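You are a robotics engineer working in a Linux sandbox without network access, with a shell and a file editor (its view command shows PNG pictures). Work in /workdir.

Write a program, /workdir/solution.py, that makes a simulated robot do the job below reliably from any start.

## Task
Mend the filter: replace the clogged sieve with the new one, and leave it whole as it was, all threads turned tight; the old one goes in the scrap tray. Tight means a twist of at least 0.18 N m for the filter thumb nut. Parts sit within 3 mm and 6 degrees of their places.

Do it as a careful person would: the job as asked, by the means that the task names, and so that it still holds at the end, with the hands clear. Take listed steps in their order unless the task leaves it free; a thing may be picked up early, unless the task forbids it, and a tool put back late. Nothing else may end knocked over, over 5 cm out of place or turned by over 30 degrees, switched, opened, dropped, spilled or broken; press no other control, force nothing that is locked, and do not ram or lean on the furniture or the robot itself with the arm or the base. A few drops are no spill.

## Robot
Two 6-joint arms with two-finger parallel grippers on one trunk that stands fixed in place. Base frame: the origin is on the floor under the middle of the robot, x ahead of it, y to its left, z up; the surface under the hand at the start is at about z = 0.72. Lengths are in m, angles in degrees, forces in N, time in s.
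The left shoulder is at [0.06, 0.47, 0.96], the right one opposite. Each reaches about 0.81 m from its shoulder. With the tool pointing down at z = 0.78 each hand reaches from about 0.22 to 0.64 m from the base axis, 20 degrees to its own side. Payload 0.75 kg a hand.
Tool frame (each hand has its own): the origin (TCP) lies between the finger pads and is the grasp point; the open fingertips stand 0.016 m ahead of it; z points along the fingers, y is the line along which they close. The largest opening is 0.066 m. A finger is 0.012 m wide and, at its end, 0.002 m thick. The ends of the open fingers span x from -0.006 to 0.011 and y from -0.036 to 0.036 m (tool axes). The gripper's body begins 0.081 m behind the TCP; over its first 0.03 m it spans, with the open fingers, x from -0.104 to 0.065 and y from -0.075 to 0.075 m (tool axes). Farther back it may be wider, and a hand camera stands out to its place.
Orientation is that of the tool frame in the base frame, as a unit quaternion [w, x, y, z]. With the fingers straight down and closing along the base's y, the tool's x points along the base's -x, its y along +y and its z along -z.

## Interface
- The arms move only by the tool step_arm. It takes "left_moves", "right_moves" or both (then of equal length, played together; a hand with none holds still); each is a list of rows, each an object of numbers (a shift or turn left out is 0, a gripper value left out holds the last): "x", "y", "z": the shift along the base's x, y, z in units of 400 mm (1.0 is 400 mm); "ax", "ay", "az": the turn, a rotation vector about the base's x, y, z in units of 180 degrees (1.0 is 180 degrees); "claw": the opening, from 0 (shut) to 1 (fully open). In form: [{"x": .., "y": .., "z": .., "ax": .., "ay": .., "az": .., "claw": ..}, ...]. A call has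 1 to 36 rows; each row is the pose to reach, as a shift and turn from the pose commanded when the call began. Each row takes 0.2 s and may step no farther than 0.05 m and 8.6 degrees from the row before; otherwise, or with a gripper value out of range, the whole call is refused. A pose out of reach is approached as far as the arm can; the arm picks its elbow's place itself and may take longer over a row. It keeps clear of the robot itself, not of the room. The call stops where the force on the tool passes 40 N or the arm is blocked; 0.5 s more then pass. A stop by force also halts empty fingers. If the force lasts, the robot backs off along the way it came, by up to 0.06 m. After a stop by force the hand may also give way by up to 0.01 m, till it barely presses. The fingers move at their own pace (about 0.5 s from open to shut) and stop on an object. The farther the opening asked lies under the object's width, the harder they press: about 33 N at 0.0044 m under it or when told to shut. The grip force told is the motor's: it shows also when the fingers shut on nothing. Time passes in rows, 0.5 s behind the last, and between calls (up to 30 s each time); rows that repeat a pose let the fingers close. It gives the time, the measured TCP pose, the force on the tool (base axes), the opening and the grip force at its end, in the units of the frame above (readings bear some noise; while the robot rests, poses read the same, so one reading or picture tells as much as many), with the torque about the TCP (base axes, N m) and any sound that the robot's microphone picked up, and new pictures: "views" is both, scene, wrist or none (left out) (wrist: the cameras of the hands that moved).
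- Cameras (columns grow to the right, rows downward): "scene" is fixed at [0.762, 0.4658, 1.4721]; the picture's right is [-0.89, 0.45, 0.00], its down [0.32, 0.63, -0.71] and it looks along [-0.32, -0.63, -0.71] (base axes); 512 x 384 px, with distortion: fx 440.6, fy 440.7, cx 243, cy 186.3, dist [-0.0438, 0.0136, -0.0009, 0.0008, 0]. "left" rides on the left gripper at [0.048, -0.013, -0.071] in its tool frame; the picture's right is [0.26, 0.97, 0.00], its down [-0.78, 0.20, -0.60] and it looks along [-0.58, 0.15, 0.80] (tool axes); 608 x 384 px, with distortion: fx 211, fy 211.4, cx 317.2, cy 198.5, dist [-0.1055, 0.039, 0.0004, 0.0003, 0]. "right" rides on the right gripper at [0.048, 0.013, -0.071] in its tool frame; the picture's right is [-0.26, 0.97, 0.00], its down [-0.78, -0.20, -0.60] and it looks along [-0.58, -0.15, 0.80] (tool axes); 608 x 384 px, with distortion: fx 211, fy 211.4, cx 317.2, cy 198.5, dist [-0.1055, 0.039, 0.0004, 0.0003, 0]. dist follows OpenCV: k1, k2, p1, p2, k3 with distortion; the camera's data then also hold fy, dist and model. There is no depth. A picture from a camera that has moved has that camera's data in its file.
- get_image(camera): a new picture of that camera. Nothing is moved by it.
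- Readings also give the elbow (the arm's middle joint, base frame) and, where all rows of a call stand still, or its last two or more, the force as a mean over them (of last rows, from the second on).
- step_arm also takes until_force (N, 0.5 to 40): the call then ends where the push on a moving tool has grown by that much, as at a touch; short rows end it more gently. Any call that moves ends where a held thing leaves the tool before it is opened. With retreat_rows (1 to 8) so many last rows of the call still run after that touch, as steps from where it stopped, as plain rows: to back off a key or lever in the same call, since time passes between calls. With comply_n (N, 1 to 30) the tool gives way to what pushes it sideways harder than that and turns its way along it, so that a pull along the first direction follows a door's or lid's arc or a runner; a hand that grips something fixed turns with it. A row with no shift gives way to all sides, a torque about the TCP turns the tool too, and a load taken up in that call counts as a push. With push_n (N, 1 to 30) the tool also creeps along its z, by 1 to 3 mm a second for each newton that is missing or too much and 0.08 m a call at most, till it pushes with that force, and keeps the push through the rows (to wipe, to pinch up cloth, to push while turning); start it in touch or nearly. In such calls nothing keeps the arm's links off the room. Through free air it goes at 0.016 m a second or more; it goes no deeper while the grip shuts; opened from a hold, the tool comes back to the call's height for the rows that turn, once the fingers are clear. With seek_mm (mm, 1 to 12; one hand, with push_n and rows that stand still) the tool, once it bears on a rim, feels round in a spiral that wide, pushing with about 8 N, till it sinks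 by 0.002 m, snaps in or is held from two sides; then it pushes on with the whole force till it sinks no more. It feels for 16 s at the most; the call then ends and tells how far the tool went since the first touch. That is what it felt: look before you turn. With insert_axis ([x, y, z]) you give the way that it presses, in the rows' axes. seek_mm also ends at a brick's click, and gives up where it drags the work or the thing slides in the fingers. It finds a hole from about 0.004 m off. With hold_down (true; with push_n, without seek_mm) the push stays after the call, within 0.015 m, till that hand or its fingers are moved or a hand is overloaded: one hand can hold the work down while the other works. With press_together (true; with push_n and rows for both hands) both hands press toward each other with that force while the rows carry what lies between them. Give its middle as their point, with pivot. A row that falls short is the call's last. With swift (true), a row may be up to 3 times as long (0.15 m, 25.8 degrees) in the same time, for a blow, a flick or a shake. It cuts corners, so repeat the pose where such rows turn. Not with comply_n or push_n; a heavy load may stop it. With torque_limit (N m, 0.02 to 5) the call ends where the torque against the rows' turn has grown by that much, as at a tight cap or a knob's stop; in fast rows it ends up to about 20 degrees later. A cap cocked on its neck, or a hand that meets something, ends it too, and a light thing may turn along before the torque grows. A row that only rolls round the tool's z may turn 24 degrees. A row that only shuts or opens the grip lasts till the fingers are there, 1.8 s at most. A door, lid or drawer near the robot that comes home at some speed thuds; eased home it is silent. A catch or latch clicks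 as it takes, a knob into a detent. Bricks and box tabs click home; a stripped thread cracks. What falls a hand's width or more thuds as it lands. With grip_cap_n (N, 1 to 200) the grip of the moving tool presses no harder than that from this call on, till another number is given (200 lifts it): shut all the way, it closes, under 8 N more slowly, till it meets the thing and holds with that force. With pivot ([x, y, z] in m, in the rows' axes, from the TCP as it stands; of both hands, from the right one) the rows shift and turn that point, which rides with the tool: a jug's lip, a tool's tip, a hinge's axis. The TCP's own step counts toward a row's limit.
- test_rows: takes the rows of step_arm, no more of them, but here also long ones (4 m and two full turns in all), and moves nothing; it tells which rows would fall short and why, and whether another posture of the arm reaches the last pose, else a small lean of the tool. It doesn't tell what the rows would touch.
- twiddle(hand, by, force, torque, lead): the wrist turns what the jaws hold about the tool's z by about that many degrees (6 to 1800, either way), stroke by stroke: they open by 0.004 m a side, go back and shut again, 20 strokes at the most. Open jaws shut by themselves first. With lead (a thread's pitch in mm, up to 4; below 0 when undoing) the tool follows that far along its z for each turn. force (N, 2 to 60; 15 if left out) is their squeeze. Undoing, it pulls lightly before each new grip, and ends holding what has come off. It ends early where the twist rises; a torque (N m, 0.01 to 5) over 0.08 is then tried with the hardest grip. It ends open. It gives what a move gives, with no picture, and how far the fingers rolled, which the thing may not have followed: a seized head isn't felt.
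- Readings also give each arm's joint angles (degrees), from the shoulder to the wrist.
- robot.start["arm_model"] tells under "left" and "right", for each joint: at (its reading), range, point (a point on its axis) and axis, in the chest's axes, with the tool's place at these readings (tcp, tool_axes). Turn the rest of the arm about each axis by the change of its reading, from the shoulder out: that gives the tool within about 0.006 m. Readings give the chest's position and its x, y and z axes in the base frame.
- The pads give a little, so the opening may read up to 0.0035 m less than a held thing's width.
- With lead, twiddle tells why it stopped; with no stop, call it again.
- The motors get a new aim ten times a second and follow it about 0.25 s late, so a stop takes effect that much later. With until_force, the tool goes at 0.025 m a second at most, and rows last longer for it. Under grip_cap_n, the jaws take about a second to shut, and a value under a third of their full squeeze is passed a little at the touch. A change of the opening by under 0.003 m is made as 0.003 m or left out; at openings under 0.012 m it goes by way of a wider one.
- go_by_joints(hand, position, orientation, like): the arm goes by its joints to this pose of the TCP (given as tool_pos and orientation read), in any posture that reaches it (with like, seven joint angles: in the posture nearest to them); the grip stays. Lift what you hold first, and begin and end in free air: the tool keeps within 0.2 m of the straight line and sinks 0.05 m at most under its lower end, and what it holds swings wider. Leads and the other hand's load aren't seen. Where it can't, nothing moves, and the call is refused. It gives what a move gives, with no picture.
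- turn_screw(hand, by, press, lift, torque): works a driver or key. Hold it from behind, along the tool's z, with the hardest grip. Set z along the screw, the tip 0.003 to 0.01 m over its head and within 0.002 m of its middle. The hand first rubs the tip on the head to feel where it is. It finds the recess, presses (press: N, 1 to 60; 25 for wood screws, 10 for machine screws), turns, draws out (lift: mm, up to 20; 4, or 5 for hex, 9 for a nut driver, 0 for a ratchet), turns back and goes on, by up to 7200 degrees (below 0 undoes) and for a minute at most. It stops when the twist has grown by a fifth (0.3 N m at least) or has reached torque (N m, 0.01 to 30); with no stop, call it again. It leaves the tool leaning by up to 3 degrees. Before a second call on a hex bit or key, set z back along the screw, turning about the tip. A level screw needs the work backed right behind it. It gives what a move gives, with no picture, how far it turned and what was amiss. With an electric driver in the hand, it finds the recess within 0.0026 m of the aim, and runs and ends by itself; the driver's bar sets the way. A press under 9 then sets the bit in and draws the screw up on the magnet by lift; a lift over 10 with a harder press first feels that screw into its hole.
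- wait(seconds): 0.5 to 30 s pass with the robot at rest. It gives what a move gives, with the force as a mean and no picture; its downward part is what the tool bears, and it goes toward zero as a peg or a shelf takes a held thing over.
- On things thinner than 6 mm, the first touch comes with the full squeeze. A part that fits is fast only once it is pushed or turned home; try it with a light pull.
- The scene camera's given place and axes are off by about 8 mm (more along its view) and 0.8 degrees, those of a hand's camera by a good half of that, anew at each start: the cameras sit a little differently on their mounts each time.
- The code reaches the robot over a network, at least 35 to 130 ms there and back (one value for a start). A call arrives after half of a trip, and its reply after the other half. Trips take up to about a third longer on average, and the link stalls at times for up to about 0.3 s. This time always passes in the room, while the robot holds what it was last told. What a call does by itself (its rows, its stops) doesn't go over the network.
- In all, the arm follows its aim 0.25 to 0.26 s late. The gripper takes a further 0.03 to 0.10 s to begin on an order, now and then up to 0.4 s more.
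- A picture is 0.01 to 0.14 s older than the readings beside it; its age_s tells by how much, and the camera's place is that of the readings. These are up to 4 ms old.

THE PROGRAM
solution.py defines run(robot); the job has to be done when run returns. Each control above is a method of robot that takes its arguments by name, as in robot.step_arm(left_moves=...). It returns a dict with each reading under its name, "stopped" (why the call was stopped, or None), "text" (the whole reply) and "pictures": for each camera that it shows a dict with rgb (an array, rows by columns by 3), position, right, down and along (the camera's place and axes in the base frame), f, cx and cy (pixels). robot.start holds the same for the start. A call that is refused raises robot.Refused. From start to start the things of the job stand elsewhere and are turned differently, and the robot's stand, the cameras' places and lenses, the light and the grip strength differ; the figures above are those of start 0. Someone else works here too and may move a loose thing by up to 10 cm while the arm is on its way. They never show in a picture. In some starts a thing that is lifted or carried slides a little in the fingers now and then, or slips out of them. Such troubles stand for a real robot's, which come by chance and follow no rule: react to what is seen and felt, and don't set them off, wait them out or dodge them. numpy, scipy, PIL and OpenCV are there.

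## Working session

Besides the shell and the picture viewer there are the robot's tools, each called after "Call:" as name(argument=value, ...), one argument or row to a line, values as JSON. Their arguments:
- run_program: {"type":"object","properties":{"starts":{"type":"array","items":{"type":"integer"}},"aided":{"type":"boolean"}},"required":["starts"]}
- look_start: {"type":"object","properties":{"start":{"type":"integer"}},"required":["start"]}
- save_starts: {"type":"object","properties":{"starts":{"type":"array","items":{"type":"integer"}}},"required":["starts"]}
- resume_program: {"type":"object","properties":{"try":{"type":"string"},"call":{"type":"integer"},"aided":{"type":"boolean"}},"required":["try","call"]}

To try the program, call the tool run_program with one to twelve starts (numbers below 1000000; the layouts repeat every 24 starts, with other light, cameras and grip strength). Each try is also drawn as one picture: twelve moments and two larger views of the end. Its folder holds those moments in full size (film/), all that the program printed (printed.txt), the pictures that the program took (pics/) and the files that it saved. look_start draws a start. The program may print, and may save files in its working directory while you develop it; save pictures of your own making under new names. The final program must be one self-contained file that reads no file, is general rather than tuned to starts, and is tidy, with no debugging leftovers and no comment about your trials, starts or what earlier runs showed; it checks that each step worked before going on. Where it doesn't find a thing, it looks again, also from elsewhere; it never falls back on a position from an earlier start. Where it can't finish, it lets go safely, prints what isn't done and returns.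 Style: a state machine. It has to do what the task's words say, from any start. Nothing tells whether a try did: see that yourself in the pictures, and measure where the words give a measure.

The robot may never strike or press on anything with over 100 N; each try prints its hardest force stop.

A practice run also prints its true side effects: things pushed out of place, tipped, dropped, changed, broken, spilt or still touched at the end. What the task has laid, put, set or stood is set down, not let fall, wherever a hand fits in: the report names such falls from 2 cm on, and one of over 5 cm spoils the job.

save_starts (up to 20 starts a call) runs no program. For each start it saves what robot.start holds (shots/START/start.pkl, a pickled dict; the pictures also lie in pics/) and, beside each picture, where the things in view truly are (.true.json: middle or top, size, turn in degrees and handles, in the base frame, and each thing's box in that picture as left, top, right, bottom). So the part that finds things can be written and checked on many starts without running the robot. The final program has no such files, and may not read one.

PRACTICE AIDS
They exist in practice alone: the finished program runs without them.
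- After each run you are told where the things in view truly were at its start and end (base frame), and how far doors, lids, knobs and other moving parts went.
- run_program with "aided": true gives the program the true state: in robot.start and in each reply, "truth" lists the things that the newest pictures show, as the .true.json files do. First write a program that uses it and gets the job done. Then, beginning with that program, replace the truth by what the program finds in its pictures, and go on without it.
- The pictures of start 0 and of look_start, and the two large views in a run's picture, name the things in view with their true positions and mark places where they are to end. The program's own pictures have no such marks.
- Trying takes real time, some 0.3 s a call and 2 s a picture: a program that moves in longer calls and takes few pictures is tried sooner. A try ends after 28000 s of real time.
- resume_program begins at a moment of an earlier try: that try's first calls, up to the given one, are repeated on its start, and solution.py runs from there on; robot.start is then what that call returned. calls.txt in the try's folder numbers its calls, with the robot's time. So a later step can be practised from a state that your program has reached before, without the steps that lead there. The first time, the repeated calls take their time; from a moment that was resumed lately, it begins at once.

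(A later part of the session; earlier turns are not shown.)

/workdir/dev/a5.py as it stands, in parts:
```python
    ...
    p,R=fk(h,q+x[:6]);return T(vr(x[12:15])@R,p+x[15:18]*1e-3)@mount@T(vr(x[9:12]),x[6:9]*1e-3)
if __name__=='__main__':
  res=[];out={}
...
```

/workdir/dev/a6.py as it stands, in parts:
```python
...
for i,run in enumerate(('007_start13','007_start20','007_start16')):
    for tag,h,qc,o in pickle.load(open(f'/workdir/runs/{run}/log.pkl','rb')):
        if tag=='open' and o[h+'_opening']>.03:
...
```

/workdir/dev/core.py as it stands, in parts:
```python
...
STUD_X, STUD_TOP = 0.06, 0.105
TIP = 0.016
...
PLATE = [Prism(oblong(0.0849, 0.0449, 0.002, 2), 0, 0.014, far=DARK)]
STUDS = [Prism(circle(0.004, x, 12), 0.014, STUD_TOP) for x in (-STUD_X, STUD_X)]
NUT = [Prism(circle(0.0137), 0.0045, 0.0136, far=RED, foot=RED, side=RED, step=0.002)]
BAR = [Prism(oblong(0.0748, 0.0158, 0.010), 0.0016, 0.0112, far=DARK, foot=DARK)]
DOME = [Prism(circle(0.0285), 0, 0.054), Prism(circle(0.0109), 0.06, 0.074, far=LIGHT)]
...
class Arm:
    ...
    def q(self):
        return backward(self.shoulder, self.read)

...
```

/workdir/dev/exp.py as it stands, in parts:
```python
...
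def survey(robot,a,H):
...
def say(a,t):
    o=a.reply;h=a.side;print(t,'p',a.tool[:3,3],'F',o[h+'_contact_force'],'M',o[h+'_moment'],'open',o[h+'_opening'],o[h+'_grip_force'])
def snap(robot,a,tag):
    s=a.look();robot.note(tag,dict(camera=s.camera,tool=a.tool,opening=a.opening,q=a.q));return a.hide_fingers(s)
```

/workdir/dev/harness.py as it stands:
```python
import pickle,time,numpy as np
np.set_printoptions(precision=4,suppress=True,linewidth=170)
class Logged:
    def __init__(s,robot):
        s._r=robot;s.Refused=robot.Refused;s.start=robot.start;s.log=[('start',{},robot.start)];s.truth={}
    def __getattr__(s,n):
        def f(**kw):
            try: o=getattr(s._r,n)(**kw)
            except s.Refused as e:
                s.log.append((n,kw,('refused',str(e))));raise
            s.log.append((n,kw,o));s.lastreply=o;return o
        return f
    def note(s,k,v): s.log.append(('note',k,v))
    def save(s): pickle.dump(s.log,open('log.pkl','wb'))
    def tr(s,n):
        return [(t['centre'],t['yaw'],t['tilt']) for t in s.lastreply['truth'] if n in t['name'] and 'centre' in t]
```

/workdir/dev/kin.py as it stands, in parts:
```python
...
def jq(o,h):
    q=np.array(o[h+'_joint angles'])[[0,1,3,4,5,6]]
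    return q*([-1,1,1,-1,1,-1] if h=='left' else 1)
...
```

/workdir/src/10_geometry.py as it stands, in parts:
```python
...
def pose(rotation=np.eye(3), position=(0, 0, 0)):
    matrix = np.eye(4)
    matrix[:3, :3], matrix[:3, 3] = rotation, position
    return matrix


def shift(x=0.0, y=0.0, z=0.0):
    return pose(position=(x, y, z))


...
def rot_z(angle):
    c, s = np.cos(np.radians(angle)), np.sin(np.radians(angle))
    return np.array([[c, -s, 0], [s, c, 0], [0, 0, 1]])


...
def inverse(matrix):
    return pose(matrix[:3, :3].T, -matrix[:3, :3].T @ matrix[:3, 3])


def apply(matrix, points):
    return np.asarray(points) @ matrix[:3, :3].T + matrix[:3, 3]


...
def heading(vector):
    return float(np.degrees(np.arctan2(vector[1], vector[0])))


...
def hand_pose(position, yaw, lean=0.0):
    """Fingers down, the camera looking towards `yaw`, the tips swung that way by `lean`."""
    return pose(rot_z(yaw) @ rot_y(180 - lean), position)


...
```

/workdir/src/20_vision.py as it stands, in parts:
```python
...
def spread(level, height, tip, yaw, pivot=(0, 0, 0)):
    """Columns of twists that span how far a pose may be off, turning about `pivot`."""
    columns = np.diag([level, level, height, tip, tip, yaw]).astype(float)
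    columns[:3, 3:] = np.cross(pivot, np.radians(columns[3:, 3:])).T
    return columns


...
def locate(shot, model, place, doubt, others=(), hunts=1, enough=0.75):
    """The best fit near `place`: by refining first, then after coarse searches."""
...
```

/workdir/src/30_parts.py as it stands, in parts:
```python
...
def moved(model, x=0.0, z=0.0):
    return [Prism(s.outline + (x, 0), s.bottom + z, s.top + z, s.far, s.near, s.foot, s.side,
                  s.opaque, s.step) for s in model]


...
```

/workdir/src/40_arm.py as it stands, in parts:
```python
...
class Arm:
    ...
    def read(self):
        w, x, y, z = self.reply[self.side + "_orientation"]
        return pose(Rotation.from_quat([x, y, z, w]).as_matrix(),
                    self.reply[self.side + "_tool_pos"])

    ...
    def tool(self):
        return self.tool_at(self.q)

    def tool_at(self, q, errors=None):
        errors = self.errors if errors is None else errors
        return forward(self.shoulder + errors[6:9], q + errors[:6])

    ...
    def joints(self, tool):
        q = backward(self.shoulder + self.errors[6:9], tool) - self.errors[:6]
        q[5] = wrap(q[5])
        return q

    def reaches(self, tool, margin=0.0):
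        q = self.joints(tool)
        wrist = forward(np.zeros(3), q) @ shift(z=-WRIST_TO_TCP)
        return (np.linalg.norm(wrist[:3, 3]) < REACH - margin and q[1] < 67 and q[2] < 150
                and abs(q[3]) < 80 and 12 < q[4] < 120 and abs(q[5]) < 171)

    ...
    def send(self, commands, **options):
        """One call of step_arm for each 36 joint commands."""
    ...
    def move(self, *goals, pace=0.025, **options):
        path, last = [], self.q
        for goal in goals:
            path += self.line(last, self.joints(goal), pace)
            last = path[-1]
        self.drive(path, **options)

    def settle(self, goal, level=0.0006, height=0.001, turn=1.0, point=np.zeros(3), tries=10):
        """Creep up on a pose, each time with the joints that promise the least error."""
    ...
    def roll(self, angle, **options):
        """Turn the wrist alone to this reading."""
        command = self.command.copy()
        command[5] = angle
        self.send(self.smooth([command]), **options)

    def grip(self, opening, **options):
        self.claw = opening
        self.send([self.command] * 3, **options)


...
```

View /workdir/tmp/m.png

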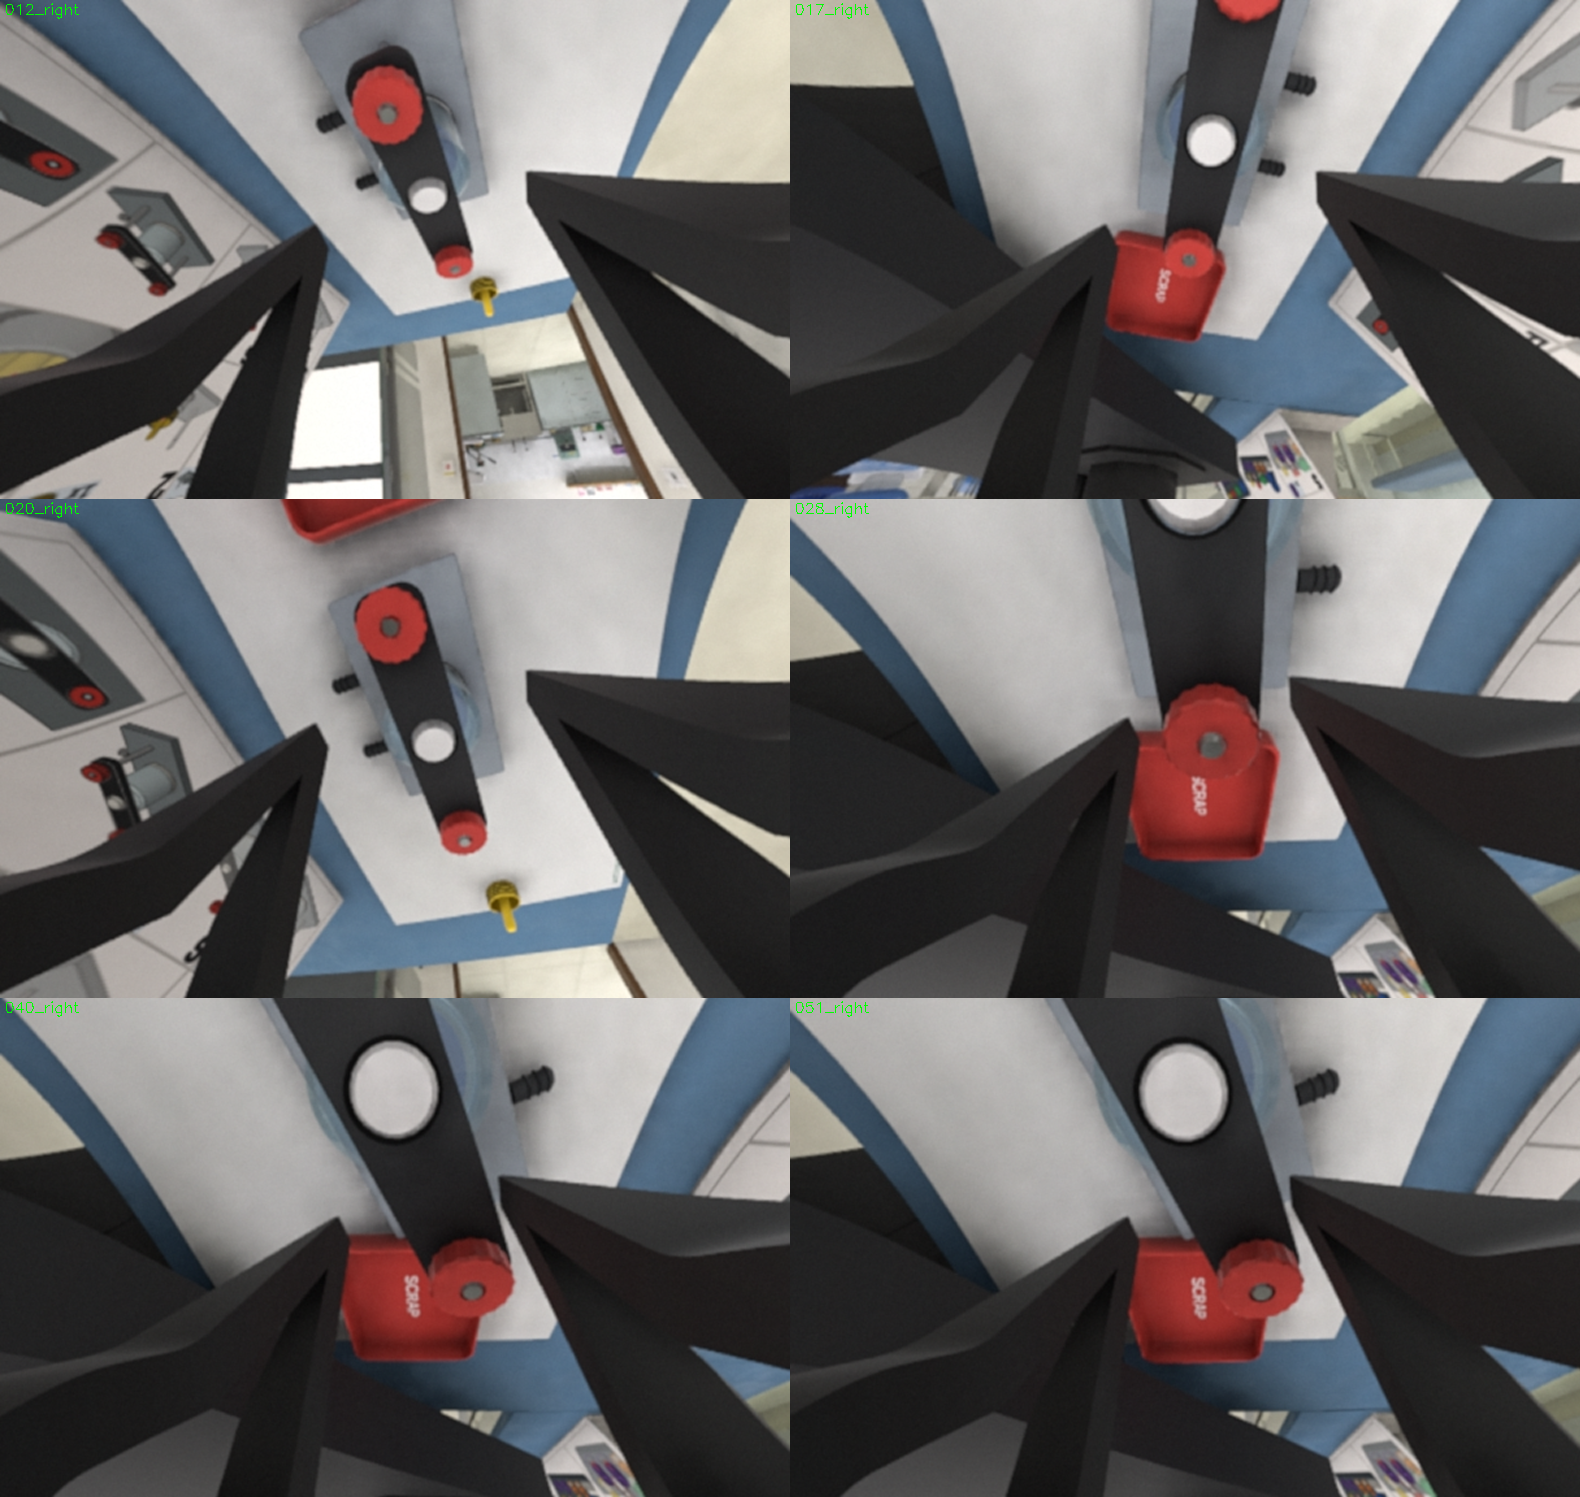

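```bash
cd /workdir && cat > solution.py <<'EOF'
import sys;sys.path.insert(0,'/workdir/dev')
from exp import *
def touch(a,p,az,tag):
    g=hand_pose(p+(0,0,TIP+.006),az);a.move(shift(z=.02)@g,g,pace=.01);a.settle(g,.001,.001)
    q0=a.q;Z=[]
    for k in range(1,9):
        a.send([a.command+a.joints(shift(z=-.002)@g)-a.joints(g)]);Z.append((a.tool[2,3]-TIP-p[2])*1e3)
    print(tag,np.round(Z,1));a.move(shift(z=.03)@g,free=False)
def run(robot):
  robot=Logged(robot)
  try:
    t=[t for t in robot.start['truth'] if 'dome' in t['name']][0];H=pose(rot_z(t['yaw']),t['centre'][:2]+[.728])
    L=Arm(robot,'left');a=Arm(robot,'right')
    L.move(hand_pose((.35,.35,1.0),-20))
    H=survey(robot,a,H)
    N=H@shift(STUD_X,0,.088);az=heading(N[:3,3]-a.shoulder)
    a.grip(0)
    touch(a,apply(H,(.029,0,.088)),az,'bar')
    touch(a,apply(H,(-.06,0,.105)),az,'stud')
    a.claw=.05
    a.move(hand_pose(N[:3,3]+(0,0,.06),az))
    z=0
    for k in range(20):
        a.roll(165)
        g=pose(hand_pose((0,0,0),az)[:3,:3]@rot_z(a.q[5]+a.errors[5]),N[:3,3]+(0,0,z+.0205))
        if k==0: a.move(g@shift(z=-.012),pace=.01);a.settle(g@shift(z=-.012),.001,.002)
        n0=len(robot.log);e=a.settle(g,.0007,.001,1.5);n1=len(robot.log)
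        s=snap(robot,a,'nut');F=locate(s,NUT,N@shift(z=z),spread(.002,.002,.01,.01))
        print('k',k,'settle',round(e,2),n1-n0,'nutfit',round(F.quality,2),(F.pose[:3,3]-N[:3,3])*1e3,'intool',(inverse(a.tool)@F.pose)[:3,3]*1e3)
        a.grip(0);P=[a.tool[:3,3]]
        if a.opening<.02: print('missed');break
        for to in (55,-55,-165): a.roll(to);P.append(a.tool[:3,3])
        print('   orbit',((np.array(P)-g[:3,3])*1e3).round(1).tolist(),a.opening,robot.tr('nut')[-1:],robot.tr('housing'))
        z+=.00125*330/360
        if z>.007:
            c=a.command.copy();z0=a.tool[2,3];a.move(shift(z=.006)@a.tool,free=False);print('   lift',(a.tool[2,3]-z0)*1e3,robot.tr('nut')[-1:],a.reply['right_contact_force'])
            if a.tool[2,3]-z0>.003: break
            a.send([c])
        a.grip(.05)
        if z<.005: a.move(shift(z=.006)@a.tool)
    a.move(shift(z=.03)@a.tool);snap(robot,a,'held');say(a,'up');print(robot.tr('nut'))
  finally: robot.save()
EOF
```

```text
(no output)
```

Call:
run_program(
  starts=[13],
  aided=true,
)

```text
start 13: the program ran to its end; ended at 166 s after 126 calls; force stops 0; side effects: sf nut1 is still touched; picture: runs/009_start13/film.png
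truly, at the start (base frame, m): filter housing middle [0.385, -0.124, 0.78], turned -130.0 degrees; new sieve middle [0.542, 0.103, 0.755], turned -132.0 degrees; baffle ring middle [0.377, -0.117, 0.775], turned -130.0 degrees; filter dome middle [0.377, -0.117, 0.782], turned -130.0 degrees; clamp bar middle [0.377, -0.117, 0.81], turned -130.0 degrees; filter thumb nut middle [0.415, -0.071, 0.823], turned -130.0 degrees; filter thumb nut middle [0.339, -0.164, 0.823], turned -130.0 degrees; scrap tray top [0.251, -0.247, 0.732], turned -132.0 degrees; filter service board middle [0.381, -0.074, 0.724], turned -132.0 degrees; scrap tray middle [0.251, -0.247, 0.74], turned -132.0 degrees; filter leaflet middle [0.616, -0.279, 0.853], turned -131.0 degrees
truly, at the end (base frame, m): filter housing middle [0.383, -0.127, 0.78], turned -130.0 degrees; new sieve middle [0.542, 0.104, 0.755], turned -132.0 degrees; baffle ring middle [0.376, -0.12, 0.775], turned -130.0 degrees; filter dome middle [0.375, -0.119, 0.782], turned -130.0 degrees; clamp bar middle [0.375, -0.12, 0.81], turned -130.0 degrees; filter thumb nut middle [0.414, -0.073, 0.823], turned -130.0 degrees; filter thumb nut middle [0.337, -0.165, 0.87], turned -14.0 degrees; scrap tray top [0.251, -0.246, 0.732], turned -132.0 degrees; filter service board middle [0.381, -0.074, 0.724], turned -132.0 degrees; scrap tray middle [0.251, -0.246, 0.74], turned -132.0 degrees; filter leaflet middle [0.616, -0.279, 0.853], turned -131.0 degrees
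0003  0.547  -0.3921 -0.0742]
sight 0.76 253 [-0.0002 -0.0001  0.0002 -0.1102  0.0587  0.0298]
sight 0.75 267 [-0.0004  0.0002  0.0001  0.1677  0.1661 -0.1118]
sight 0.78 370 [ 0.0004 -0.      0.0004  0.0466 -0.0576 -0.0731]
errors [-0.0003 -0.4861  0.0812  5.0454  0.2991  2.2951  0.     -0.     -0.0011 -0.0024 -0.0011  0.0112 -0.2679 -0.0377  0.1839] H [ 0.3661 -0.1053  0.728 ] -127.85797346825753
bar [4.9 4.  1.6 1.6 0.5 0.3 0.3 0.3]
stud [6.1 5.  5.  5.  4.6 4.6 4.5 3.2]
k 0 settle 0.69 5 nutfit 0.54 [-0.1518  0.1097 -1.168 ] intool [ 0.058  -0.2561 22.3587]
   orbit [[-0.4, -0.2, 0.9], [-1.2, -0.3, 1.2], [-0.2, -1.2, 1.7], [-1.4, -0.7, 2.4]] 0.025 [([0.337, -0.164, 0.825], -172.0, 0)] [([0.384, -0.126, 0.78], -130.0, 0)]
k 1 settle 0.83 3 nutfit 0.53 [-1.6526 -0.7119  0.8304] intool [-1.8418 -1.4334 20.5432]
   orbit [[-0.8, 1.4, 0.7], [-5.2, -0.7, 1.2], [-0.7, -4.4, 1.7], [0.6, 0.8, 2.8]] 0.0252 [([0.337, -0.164, 0.826], 147.0, 0)] [([0.384, -0.126, 0.78], -130.0, 0)]
k 2 settle 0.35 3 nutfit 0.49 [-1.4875 -0.3157  2.8372] intool [-1.0444 -1.1165 19.6721]
   orbit [[-0.9, 1.4, 0.2], [-4.4, -0.6, 0.7], [-1.4, -3.4, 1.1], [-0.4, 0.6, 1.8]] 0.0262 [([0.336, -0.164, 0.827], 112.0, 0)] [([0.384, -0.126, 0.78], -130.0, 0)]
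k 3 settle 0.72 4 nutfit 0.49 [-2.2536 -0.7158  2.9303] intool [-1.4333 -1.6537 21.738 ]
   orbit [[-0.5, 1.8, 1.3], [-5.3, -0.1, 1.6], [-1.6, -4.6, 2.2], [0.8, -0.2, 2.9]] 0.0258 [([0.336, -0.165, 0.828], 83.0, 0)] [([0.383, -0.126, 0.78], -130.0, 0)]
k 4 settle 0.89 4 nutfit 0.48 [-2.3648 -1.2556  4.7249] intool [-1.6007 -1.6319 21.2683]
   orbit [[-1.0, 0.8, 1.0], [-4.9, -1.0, 1.4], [-1.6, -4.0, 2.1], [-0.1, -0.4, 2.4]] 0.0248 [([0.336, -0.165, 0.829], 52.0, 0)] [([0.383, -0.127, 0.78], -130.0, 0)]
k 5 settle 0.87 3 nutfit 0.39 [-1.9235 -1.2609  6.262 ] intool [-2.2931 -1.486  20.8437]
   orbit [[-1.1, 1.1, 1.5], [-5.6, -1.9, 1.7], [-1.1, -5.4, 2.2], [0.3, 0.2, 2.8]] 0.0253 [([0.336, -0.166, 0.83], 17.0, 0)] [([0.383, -0.127, 0.78], -130.0, 0)]
k 6 settle 0.75 2 nutfit 0.41 [-1.7684 -1.7976  6.9188] intool [-2.9894 -1.1085 20.3856]
   orbit [[-0.5, 0.9, -0.4], [-5.5, -1.5, -0.3], [-1.0, -5.4, 0.2], [0.7, -0.3, 0.6]] 0.0262 [([0.336, -0.166, 0.831], -14.0, 2)] [([0.383, -0.127, 0.78], -130.0, 0)]
   lift 7.677343665977165 [([0.336, -0.166, 0.839], -14.0, 2)] [-0.1, -0.3, -5.6]
up p [ 0.3303 -0.1518  0.8823] F [0.1, 0.6, -5.8] M [0.07, -0.04, 0.06] open 0.0262 33.2
[([0.414, -0.073, 0.823], -130.0, 0), ([0.337, -0.165, 0.87], -14.0, 2)]
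```

```bash
cd /workdir && cat > tmp/r.py <<'EOF'
import json,glob,numpy as np
for s in range(24):
    T={}
    for f in glob.glob(f'shots/{s}/pics/*.true.json'):
        for t in json.load(open(f))['things']:
            if 'centre' in t: T[t['name']]=t
    d=T.get('filter dome');c=np.array(d['centre'][:2]);y=np.radians(d['yaw']);u=np.array([np.cos(y),np.sin(y)])
    sh={'L':np.array([.06,.47]),'R':np.array([.06,-.47])}
    D=lambda p:' '.join('%s%.3f'%(k,np.linalg.norm(p-v)) for k,v in sh.items())
    b=T['filter service board'];bc=np.array(b['centre'][:2]);by=np.radians(b['yaw']);R=np.array([[np.cos(by),np.sin(by)],[-np.sin(by),np.cos(by)]])
    loc=lambda p:(R@(np.array(p[:2])-bc)).round(2)
    n=T.get('new sieve');tr=T.get('scrap tray')
    print(s,'dome',D(c),'| n+',D(c+.06*u),'n-',D(c-.06*u),'| sv',D(np.array(n['centre'][:2])) if n else None,'| tray',D(np.array(tr['centre'][:2])) if tr else None,'| on board',loc(c),int(d['yaw']-b['yaw']),loc(n['centre']) if n else None,loc(tr['centre']) if tr else None)
EOF
python3 tmp/r.py
```

```text
0 dome L0.722 R0.552 | n+ L0.747 R0.496 n- L0.702 R0.610 | sv L0.666 R0.830 | tray L0.731 R0.376 | on board [0.04 0.06] 12 [-0.24  0.  ] [0.21 0.02]
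1 dome L0.607 R0.593 | n+ L0.622 R0.533 n- L0.597 R0.653 | sv L0.704 R0.875 | tray L0.785 R0.628 | on board [ 0.05 -0.06] 7 [-0.24 -0.  ] [0.01 0.12]
2 dome L0.581 R0.581 | n+ L0.596 R0.522 n- L0.573 R0.641 | sv L0.687 R0.837 | tray L0.742 R0.383 | on board [ 0.02 -0.09] 2 [-0.24 -0.  ] [0.21 0.02]
3 dome L0.548 R0.750 | n+ L0.579 R0.696 n- L0.523 R0.804 | sv L0.355 R0.938 | tray L0.670 R0.599 | on board [0.03 0.06] -16 [-0.24 -0.  ] [0.21 0.02]
4 dome L0.693 R0.510 | n+ L0.715 R0.451 n- L0.675 R0.569 | sv L0.686 R0.796 | tray L0.776 R0.344 | on board [ 0.05 -0.01] 6 [-0.24 -0.  ] [0.22 0.02]
5 dome L0.626 R0.527 | n+ L0.650 R0.467 n- L0.607 R0.587 | sv L0.697 R0.792 | tray L0.773 R0.338 | on board [ 0.03 -0.07] 9 [-0.24 -0.  ] [0.21 0.02]
6 dome L0.640 R0.540 | n+ L0.672 R0.482 n- L0.613 R0.598 | sv L0.628 R0.824 | tray L0.777 R0.385 | on board [ 0.04 -0.04] 6 [-0.24  0.  ] [0.22 0.02]
7 dome L0.595 R0.760 | n+ L0.621 R0.706 n- L0.574 R0.814 | sv L0.414 R0.954 | tray L0.683 R0.591 | on board [0.03 0.07] -13 [-0.24 -0.  ] [0.22 0.02]
8 dome L0.579 R0.556 | n+ L0.581 R0.501 n- L0.584 R0.612 | sv L0.624 R0.830 | tray L0.736 R0.378 | on board [ 0.03 -0.07] -20 [-0.24  0.  ] [0.22 0.02]
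9 dome L0.629 R0.571 | n+ L0.637 R0.512 n- L0.627 R0.630 | sv L0.675 R0.847 | tray L0.691 R0.393 | on board [ 0.04 -0.01] 0 [-0.24  0.  ] [0.21 0.02]
10 dome L0.595 R0.522 | n+ L0.583 R0.477 n- L0.612 R0.570 | sv L0.638 R0.784 | tray L0.717 R0.330 | on board [ 0.03 -0.04] -27 [-0.24 -0.  ] [0.22 0.02]
11 dome L0.552 R0.738 | n+ L0.589 R0.689 n- L0.519 R0.789 | sv L0.337 R0.919 | tray L0.665 R0.574 | on board [0.03 0.07] -9 [-0.24  0.  ] [0.22 0.02]
12 dome L0.546 R0.717 | n+ L0.585 R0.668 n- L0.511 R0.768 | sv L0.387 R0.948 | tray L0.650 R0.563 | on board [0.04 0.05] 0 [-0.24  0.  ] [0.22 0.02]
13 dome L0.667 R0.474 | n+ L0.691 R0.414 n- L0.647 R0.534 | sv L0.606 R0.749 | tray L0.742 R0.294 | on board [0.03 0.03] 2 [-0.24  0.  ] [0.22 0.02]
14 dome L0.695 R0.565 | n+ L0.715 R0.507 n- L0.680 R0.624 | sv L0.686 R0.841 | tray L0.757 R0.390 | on board [0.04 0.01] 6 [-0.24  0.  ] [0.21 0.02]
15 dome L0.521 R0.721 | n+ L0.557 R0.668 n- L0.491 R0.775 | sv L0.330 R0.929 | tray L0.640 R0.560 | on board [0.03 0.06] -11 [-0.24  0.  ] [0.21 0.02]
16 dome L0.526 R0.717 | n+ L0.571 R0.671 n- L0.485 R0.764 | sv L0.351 R0.936 | tray L0.648 R0.565 | on board [0.04 0.04] 3 [-0.24 -0.  ] [0.21 0.02]
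17 dome L0.661 R0.566 | n+ L0.671 R0.507 n- L0.657 R0.626 | sv L0.667 R0.836 | tray L0.745 R0.383 | on board [ 0.03 -0.01] -5 [-0.24 -0.  ] [0.21 0.02]
18 dome L0.681 R0.566 | n+ L0.685 R0.507 n- L0.682 R0.626 | sv L0.643 R0.838 | tray L0.705 R0.383 | on board [0.03 0.05] -8 [-0.24  0.  ] [0.22 0.02]
19 dome L0.678 R0.578 | n+ L0.641 R0.538 n- L0.718 R0.621 | sv L0.652 R0.847 | tray L0.729 R0.394 | on board [0.03 0.03] 309 [-0.24  0.  ] [0.21 0.02]
20 dome L0.607 R0.522 | n+ L0.617 R0.465 n- L0.604 R0.580 | sv L0.632 R0.790 | tray L0.721 R0.335 | on board [ 0.03 -0.03] -8 [-0.24 -0.  ] [0.21 0.02]
21 dome L0.568 R0.740 | n+ L0.610 R0.697 n- L0.529 R0.786 | sv L0.410 R0.957 | tray L0.671 R0.584 | on board [0.04 0.05] 6 [-0.24  0.  ] [0.22 0.02]
22 dome L0.612 R0.508 | n+ L0.643 R0.448 n- L0.586 R0.568 | sv L0.671 R0.779 | tray L0.767 R0.325 | on board [ 0.03 -0.07] 12 [-0.24  0.  ] [0.22 0.02]
23 dome L0.583 R0.586 | n+ L0.573 R0.535 n- L0.599 R0.639 | sv L0.663 R0.844 | tray L0.688 R0.389 | on board [ 0.03 -0.04] -17 [-0.24 -0.  ] [0.22 0.02]
```

```bash
cd /workdir && cat >> dev/exp.py <<'EOF'
def track(robot,a,H,model,tag='track'):
    s=snap(robot,a,tag);F=locate(s,model,H,spread(.003,.0007,.3,1.5,apply(inverse(H),a.tool[:3,3])),hunts=1,enough=.6)
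    if F.quality>.5:
        piv=apply(inverse(H),a.tool[:3,3]-(0,0,.02));n=pose(rot_z(heading(F.pose[:3,0])),(0,0,.728));n[:2,3]=(apply(F.pose,piv)-apply(n,piv))[:2]
        return n,F.quality
    return H,F.quality
def leaned(a,p,lean0=0):
    az=heading(p-a.shoulder)
    for lean in np.arange(lean0,50,1.):
        g=hand_pose(p,az,lean)@shift(z=-.011)
        if a.reaches(g): return g,lean
def undo(robot,a,H,sx,model,force=33):
    z=0;a.claw=.044
    for k in range(12):
        N=H@shift(sx,0,.088);g0,lean=leaned(a,N[:3,3]+(0,0,max(.0095,z+.0075)+0.000));g0=shift(z=lean*.00022)@g0
        if k==0: a.move(shift(z=.05)@g0)
        q=a.joints(g0);q[5]=165;g=a.tool_at(q);g[:3,3]=g0[:3,3]
        a.roll(165)
        if k==0: a.move(shift(z=.012)@g,pace=.01);a.settle(shift(z=.012)@g,.001,.002)
        H2,Q=track(robot,a,H,model+moved(NUT,sx,.088+z));g[:3,3]+=(H2@shift(sx))[:3,3]-(H@shift(sx))[:3,3];H=H2
        n0=len(robot.log);e=a.settle(g,.0007,.001,1.5,point=np.array([0,0,.011]));n1=len(robot.log)
        a.grip(0,grip_cap_n=force if k else 33);P=[a.tool[:3,3]]
        if a.opening<.02: print('missed');return
        for to in (120,55,-55,-165):
            a.roll(to,grip_cap_n=force);P.append(a.tool[:3,3])
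        print('k',k,'lean',lean,'Q %.2f e %.1f'%(Q,e),n1-n0,'orbit',((np.array(P)-g[:3,3])*1e3).round(1).tolist(),a.opening,[n for n in robot.tr('nut') if np.hypot(*(n[0][:2]-N[:2,3]))<.04],robot.tr('housing'))
        z+=.00125*325/360
        if z>.0065:
            c=a.command.copy();z0=a.tool[2,3];a.move(shift(z=.006)@a.tool,free=False);print('   lift',(a.tool[2,3]-z0)*1e3)
            if a.tool[2,3]-z0>.003: break
            a.send([c])
        a.grip(.044)
        if a.tool[2,3]-TIP-lean*.00044<N[2,3]+.004: a.move(shift(z=.005)@a.tool)
    up=a.tool[2,3]-g[2,3]
    a.move(shift(z=.03)@a.tool,pace=.01);snap(robot,a,'held');return H
def views(robot,a,p,tag,specs=((0,.06),(90,.06),(-120,.10))):
    az=heading(p-a.shoulder)
    for yaw,h in specs:
        a.move(hand_pose(p+(0,0,h),az+yaw),rests=1);snap(robot,a,tag)
def setdown(robot,a,xy,tcp,opening,yaw=None,cruise=.88):
    yaw=heading(np.r_[xy,0]-a.shoulder) if yaw is None else yaw
    t=a.tool;t[2,3]=max(t[2,3],cruise);g=hand_pose((*xy,.728+tcp),yaw)
    a.move(t,hand_pose((*xy,t[2,3]),yaw),shift(z=.01)@g);a.settle(shift(z=.004)@g,.002,.001,2)
    a.move(shift(z=-.002)@g,free=False);print('set at',(a.tool[2,3]-g[2,3])*1e3);a.grip(opening);snap(robot,a,'set');a.move(shift(z=.04)@g)
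def take(robot,a,g,opening,rise,tag,force=33,cruise=.89):
    t=a.tool;t[2,3]=max(t[2,3],cruise);h=g.copy();h[2,3]=t[2,3];a.claw=opening
    a.move(t,h,shift(z=.025)@g);a.settle(shift(z=.025)@g,.001,.002);snap(robot,a,tag+' over')
    a.move(shift(z=.003)@g,pace=.008);e=a.settle(g,.0008,.001,1.5);snap(robot,a,tag+' at')
    a.grip(0,grip_cap_n=force);say(a,tag+' gripped')
    for r in np.arange(.008,rise+.008,.008):
        a.move(shift(z=r)@g,pace=.008,free=r>.02);print('  rise',r,((a.tool[:3,3]-g[:3,3])*1e3).round(1),a.opening)
    snap(robot,a,tag+' held')
EOF
cat > solution.py <<'EOF'
import sys;sys.path.insert(0,'/workdir/dev')
from exp import *
def run(robot):
  robot=Logged(robot)
  try:
    t=[t for t in robot.start['truth'] if 'dome' in t['name']][0];H=pose(rot_z(t['yaw']),t['centre'][:2]+[.728])
    L=Arm(robot,'left');a=Arm(robot,'right')
    L.move(hand_pose((.35,.35,1.0),-20))
    H=survey(robot,a,H);H0=H.copy()
    base=PLATE+STUDS+moved(DOME,z=.016)+moved(BAR,z=.076)
    at=lambda x,y:apply(H0,(x,y,0))[:2]
    H=undo(robot,a,H,.06,base+moved(NUT,-.06,.088))
    setdown(robot,a,at(.13,-.15),.0205,.044)
    views(robot,a,np.r_[at(.13,-.15),.728],'nut')
    a.move(shift(z=.08)@a.tool)
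    H=undo(robot,a,H,-.06,base,force=12)
    setdown(robot,a,at(.08,-.155),.0205,.044);a.move(shift(z=.12)@a.tool)
    views(robot,a,H[:3,3]+(0,0,.09),'nonuts');H,Q=track(robot,a,H,base)
    y=heading(H[:3,0])+180
    take(robot,a,hand_pose(apply(H,(0,0,.094)),y),.05,.04,'bar')
    setdown(robot,a,at(-.03,-.15),.018,.05,y);views(robot,a,np.r_[at(-.03,-.15),.728],'bar',((0,.08),(90,.12)));a.move(shift(z=.08)@a.tool)
    views(robot,a,H[:3,3]+(0,0,.09),'nobar');H,Q=track(robot,a,H,PLATE+STUDS+moved(DOME,z=.016))
    take(robot,a,hand_pose(apply(H,(0,0,.095)),y),.04,.064,'dome')
    setdown(robot,a,at(.12,.09),.079,.04,y,cruise=.93);views(robot,a,np.r_[at(.12,.09),.79],'dome');a.move(shift(z=.03)@a.tool)
    views(robot,a,H[:3,3]+(0,0,.09),'nodome');H,Q=track(robot,a,H,PLATE+STUDS)
    take(robot,a,hand_pose(apply(H,(0,0,.058)),y),.064,.04,'ring',force=12)
    setdown(robot,a,at(.03,.095),.019,.064,y,cruise=.87);views(robot,a,np.r_[at(.03,.095),.76],'ring',((0,.06),(20,.12)));a.move(shift(z=.03)@a.tool)
    views(robot,a,H[:3,3]+(0,0,.09),'noring');H,Q=track(robot,a,H,PLATE+STUDS)
    take(robot,a,hand_pose(apply(H,(0,0,.066)),y)@shift(x=-.002),.03,.04,'sieve',force=20)
    setdown(robot,a,at(.185,0),.054,.03,y,cruise=.9);views(robot,a,np.r_[at(.185,0),.77],'tray');a.move(shift(z=.03)@a.tool)
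    views(robot,a,H[:3,3]+(0,0,.09),'empty');H,Q=track(robot,a,H,PLATE+STUDS)
    robot.get_image(camera='scene');robot.note('H',H);robot.note('errors',(a.errors,a.droop,a.friction,a.command))
  finally: robot.save()
EOF
```

```text
(no output)
```

Call:
run_program(
  starts=[13],
  aided=true,
)

```text
start 13: the program crashed; ended at 137 s after 94 calls; force stops 0; side effects: none; picture: runs/010_start13/film.png
truly, at the start (base frame, m): filter housing middle [0.385, -0.124, 0.78], turned -130.0 degrees; new sieve middle [0.542, 0.103, 0.755], turned -132.0 degrees; baffle ring middle [0.377, -0.117, 0.775], turned -130.0 degrees; filter dome middle [0.377, -0.117, 0.782], turned -130.0 degrees; clamp bar middle [0.377, -0.117, 0.81], turned -130.0 degrees; filter thumb nut middle [0.415, -0.071, 0.823], turned -130.0 degrees; filter thumb nut middle [0.339, -0.164, 0.823], turned -130.0 degrees; scrap tray top [0.251, -0.247, 0.732], turned -132.0 degrees; filter service board middle [0.381, -0.074, 0.724], turned -132.0 degrees; scrap tray middle [0.251, -0.247, 0.74], turned -132.0 degrees; filter leaflet middle [0.616, -0.279, 0.853], turned -131.0 degrees
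truly, at the end (base frame, m): filter housing middle [0.375, -0.139, 0.78], turned -117.0 degrees; new sieve middle [0.542, 0.103, 0.755], turned -132.0 degrees; baffle ring middle [0.366, -0.134, 0.775], turned -111.0 degrees; filter dome middle [0.365, -0.134, 0.782], turned -119.0 degrees; clamp bar middle [0.365, -0.134, 0.81], turned -117.0 degrees; filter thumb nut middle [0.392, -0.08, 0.823], turned -117.0 degrees; filter thumb nut middle [0.339, -0.187, 0.827], turned 89.0 degrees; scrap tray top [0.251, -0.247, 0.732], turned -132.0 degrees; scrap tray middle [0.251, -0.247, 0.74], turned -132.0 degrees; filter service board middle [0.381, -0.074, 0.724], turned -132.0 degrees
finger 0.95 60 [ 0.0053  0.0039 -0.0095 -0.0365  0.3132 -0.1633]
sight 0.79 375 [-0.0021  0.0174 -0.0024  4.7963 -0.4396  5.8276]
finger 0.89 60 [ 0.     -0.     -0.0002 -0.0096  0.0907 -0.1163]
sight 0.7 280 [ 0.001   0.0047  0.0001  3.0371 -0.4014  0.214 ]
finger 0.85 60 [ 0.0001 -0.     -0.0001  0.1106 -0.0745 -0.0195]
sight 0.6 303 [ 0.0036  0.0021 -0.0016  2.6204 -0.8976  0.0563]
finger 0.93 60 [ 0.0001  0.     -0.0001  0.0967 -0.0813 -0.0196]
sight 0.84 321 [ 0.0013  0.004  -0.0008  0.2824 -0.3665 -0.6843]
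sight 0.75 197 [ 0.0006  0.002  -0.0004  0.8778 -0.0984  0.0699]
sight 0.75 272 [ 0.0008 -0.0006  0.0001  0.0919 -0.1237 -0.0211]
sight 0.79 369 [-0.0002  0.      0.0004  0.072   0.1811  0.0702]
errors [-0.001  -0.4234  0.1465  5.1806  0.3308  2.5347 -0.     -0.     -0.0004 -0.0023 -0.0014  0.0111 -0.4785 -0.0428  0.23  ] H [ 0.3656 -0.1056  0.728 ] -128.20151822186895
k 0 lean 0.0 Q 0.70 e 0.8 3 orbit [[0.4, 0.7, 0.1], [-0.6, 1.9, 0.2], [-1.9, 0.1, 0.3], [0.4, -2.0, 0.9], [1.3, 1.4, 1.6]] 0.025 [([0.338, -0.163, 0.825], -171.0, 0)] [([0.385, -0.124, 0.78], -130.0, 0)]
k 1 lean 0.0 Q 0.65 e 0.5 7 orbit [[-0.0, 0.5, 0.5], [-0.8, 0.6, 0.4], [-1.7, -0.0, 0.7], [0.2, -2.4, 0.7], [-0.6, -0.9, 1.4]] 0.0252 [([0.336, -0.166, 0.826], 148.0, 0)] [([0.383, -0.127, 0.78], -130.0, 0)]
k 2 lean 0.0 Q 0.66 e 0.7 3 orbit [[0.0, 0.1, 0.6], [0.2, 0.2, 0.6], [0.1, 0.1, 0.9], [0.2, 0.1, 1.3], [0.3, 0.3, 1.6]] 0.0269 [([0.336, -0.166, 0.827], 117.0, 0)] [([0.383, -0.127, 0.78], -130.0, 0)]
missed
set at 100.0575022409953
Traceback (most recent call last):
  File "solution.py", line 16, in run
    H=undo(robot,a,H,-.06,base,force=12)
  File "/workdir/dev/exp.py", line 44, in undo
    N=H@shift(sx,0,.088);g0,lean=leaned(a,N[:3,3]+(0,0,max(.0095,z+.0075)+0.000));g0=shift(z=lean*.00022)@g0
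      ~^~~~~~~~~~~~~~~~~
ValueError: matmul: Input operand 0 does not have enough dimensions (has 0, gufunc core with signature (n?,k),(k,m?)->(n?,m?) requires 1)
```

```bash
cd /workdir && cat > dev/lg.py <<'EOF'
import sys,pickle;sys.path.insert(0,'/workdir/dev')
from exp import *
def load(run): return pickle.load(open(f'/workdir/runs/{run}/log.pkl','rb'))
def dump(run,a,b,side='right',what=('nut','housing')):
    L=load(run);n=0
    for name,kw,o in L:
        if name in('start','note'): continue
        n+=1
        if a<=n<=b and isinstance(o,dict):
            rows=kw.get(side+'_moves') or [{}]
            tr=[(t['centre'],t['yaw'],t['tilt']) for t in o.get('truth',[]) if any(w in t['name'] for w in what) and 'centre' in t]
            print(n,name[:4],len(rows),o[side+'_tool_pos'],'q',o[side+'_joint angles'][-1],'o',o[side+'_opening'],'F',o[side+'_contact_force'],'Mz',o[side+'_moment'][2],o['stopped'] or '',str(tr).replace(' ',''))
if __name__=='__main__': dump(sys.argv[1],int(sys.argv[2]),int(sys.argv[3]),*sys.argv[4:5])
EOF
python3 dev/lg.py 010_start13 21 72 | cut -c1-230
```

```text
21 step 1 [0.341, -0.1626, 0.8468] q 164.8 o 0.044 F [2.2, 1.3, -3.4] Mz 0.04  [([0.385,-0.124,0.78],-130.0,0),([0.415,-0.071,0.823],-130.0,0),([0.339,-0.164,0.823],-130.0,0)]
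22 step 1 [0.3413, -0.1618, 0.847] q 165.1 o 0.044 F [4.5, 3.9, -2.8] Mz 0.05  [([0.385,-0.124,0.78],-130.0,0),([0.415,-0.071,0.823],-130.0,0),([0.339,-0.164,0.823],-130.0,0)]Traceback (most recent call last):
  File "/workdir/dev/lg.py", line 13, in <module>
    if __name__=='__main__': dump(sys.argv[1],int(sys.argv[2]),int(sys.argv[3]),*sys.argv[4:5])
                             ~~~~^^^^^^^^^^^^^^^^^^^^^^^^^^^^^^^^^^^^^^^^^^^^^^^^^^^^^^^^^^^^^^
  File "/workdir/dev/lg.py", line 12, in dump
    print(n,name[:4],len(rows),o[side+'_tool_pos'],'q',o[side+'_joint angles'][-1],'o',o[side+'_opening'],'F',o[side+'_contact_force'],'Mz',o[side+'_moment'][2],o['stopped'] or '',str(tr).replace(' ',''))
                               ~^^^^^^^^^^^^^^^^^^
KeyError: 'right_tool_pos'
```

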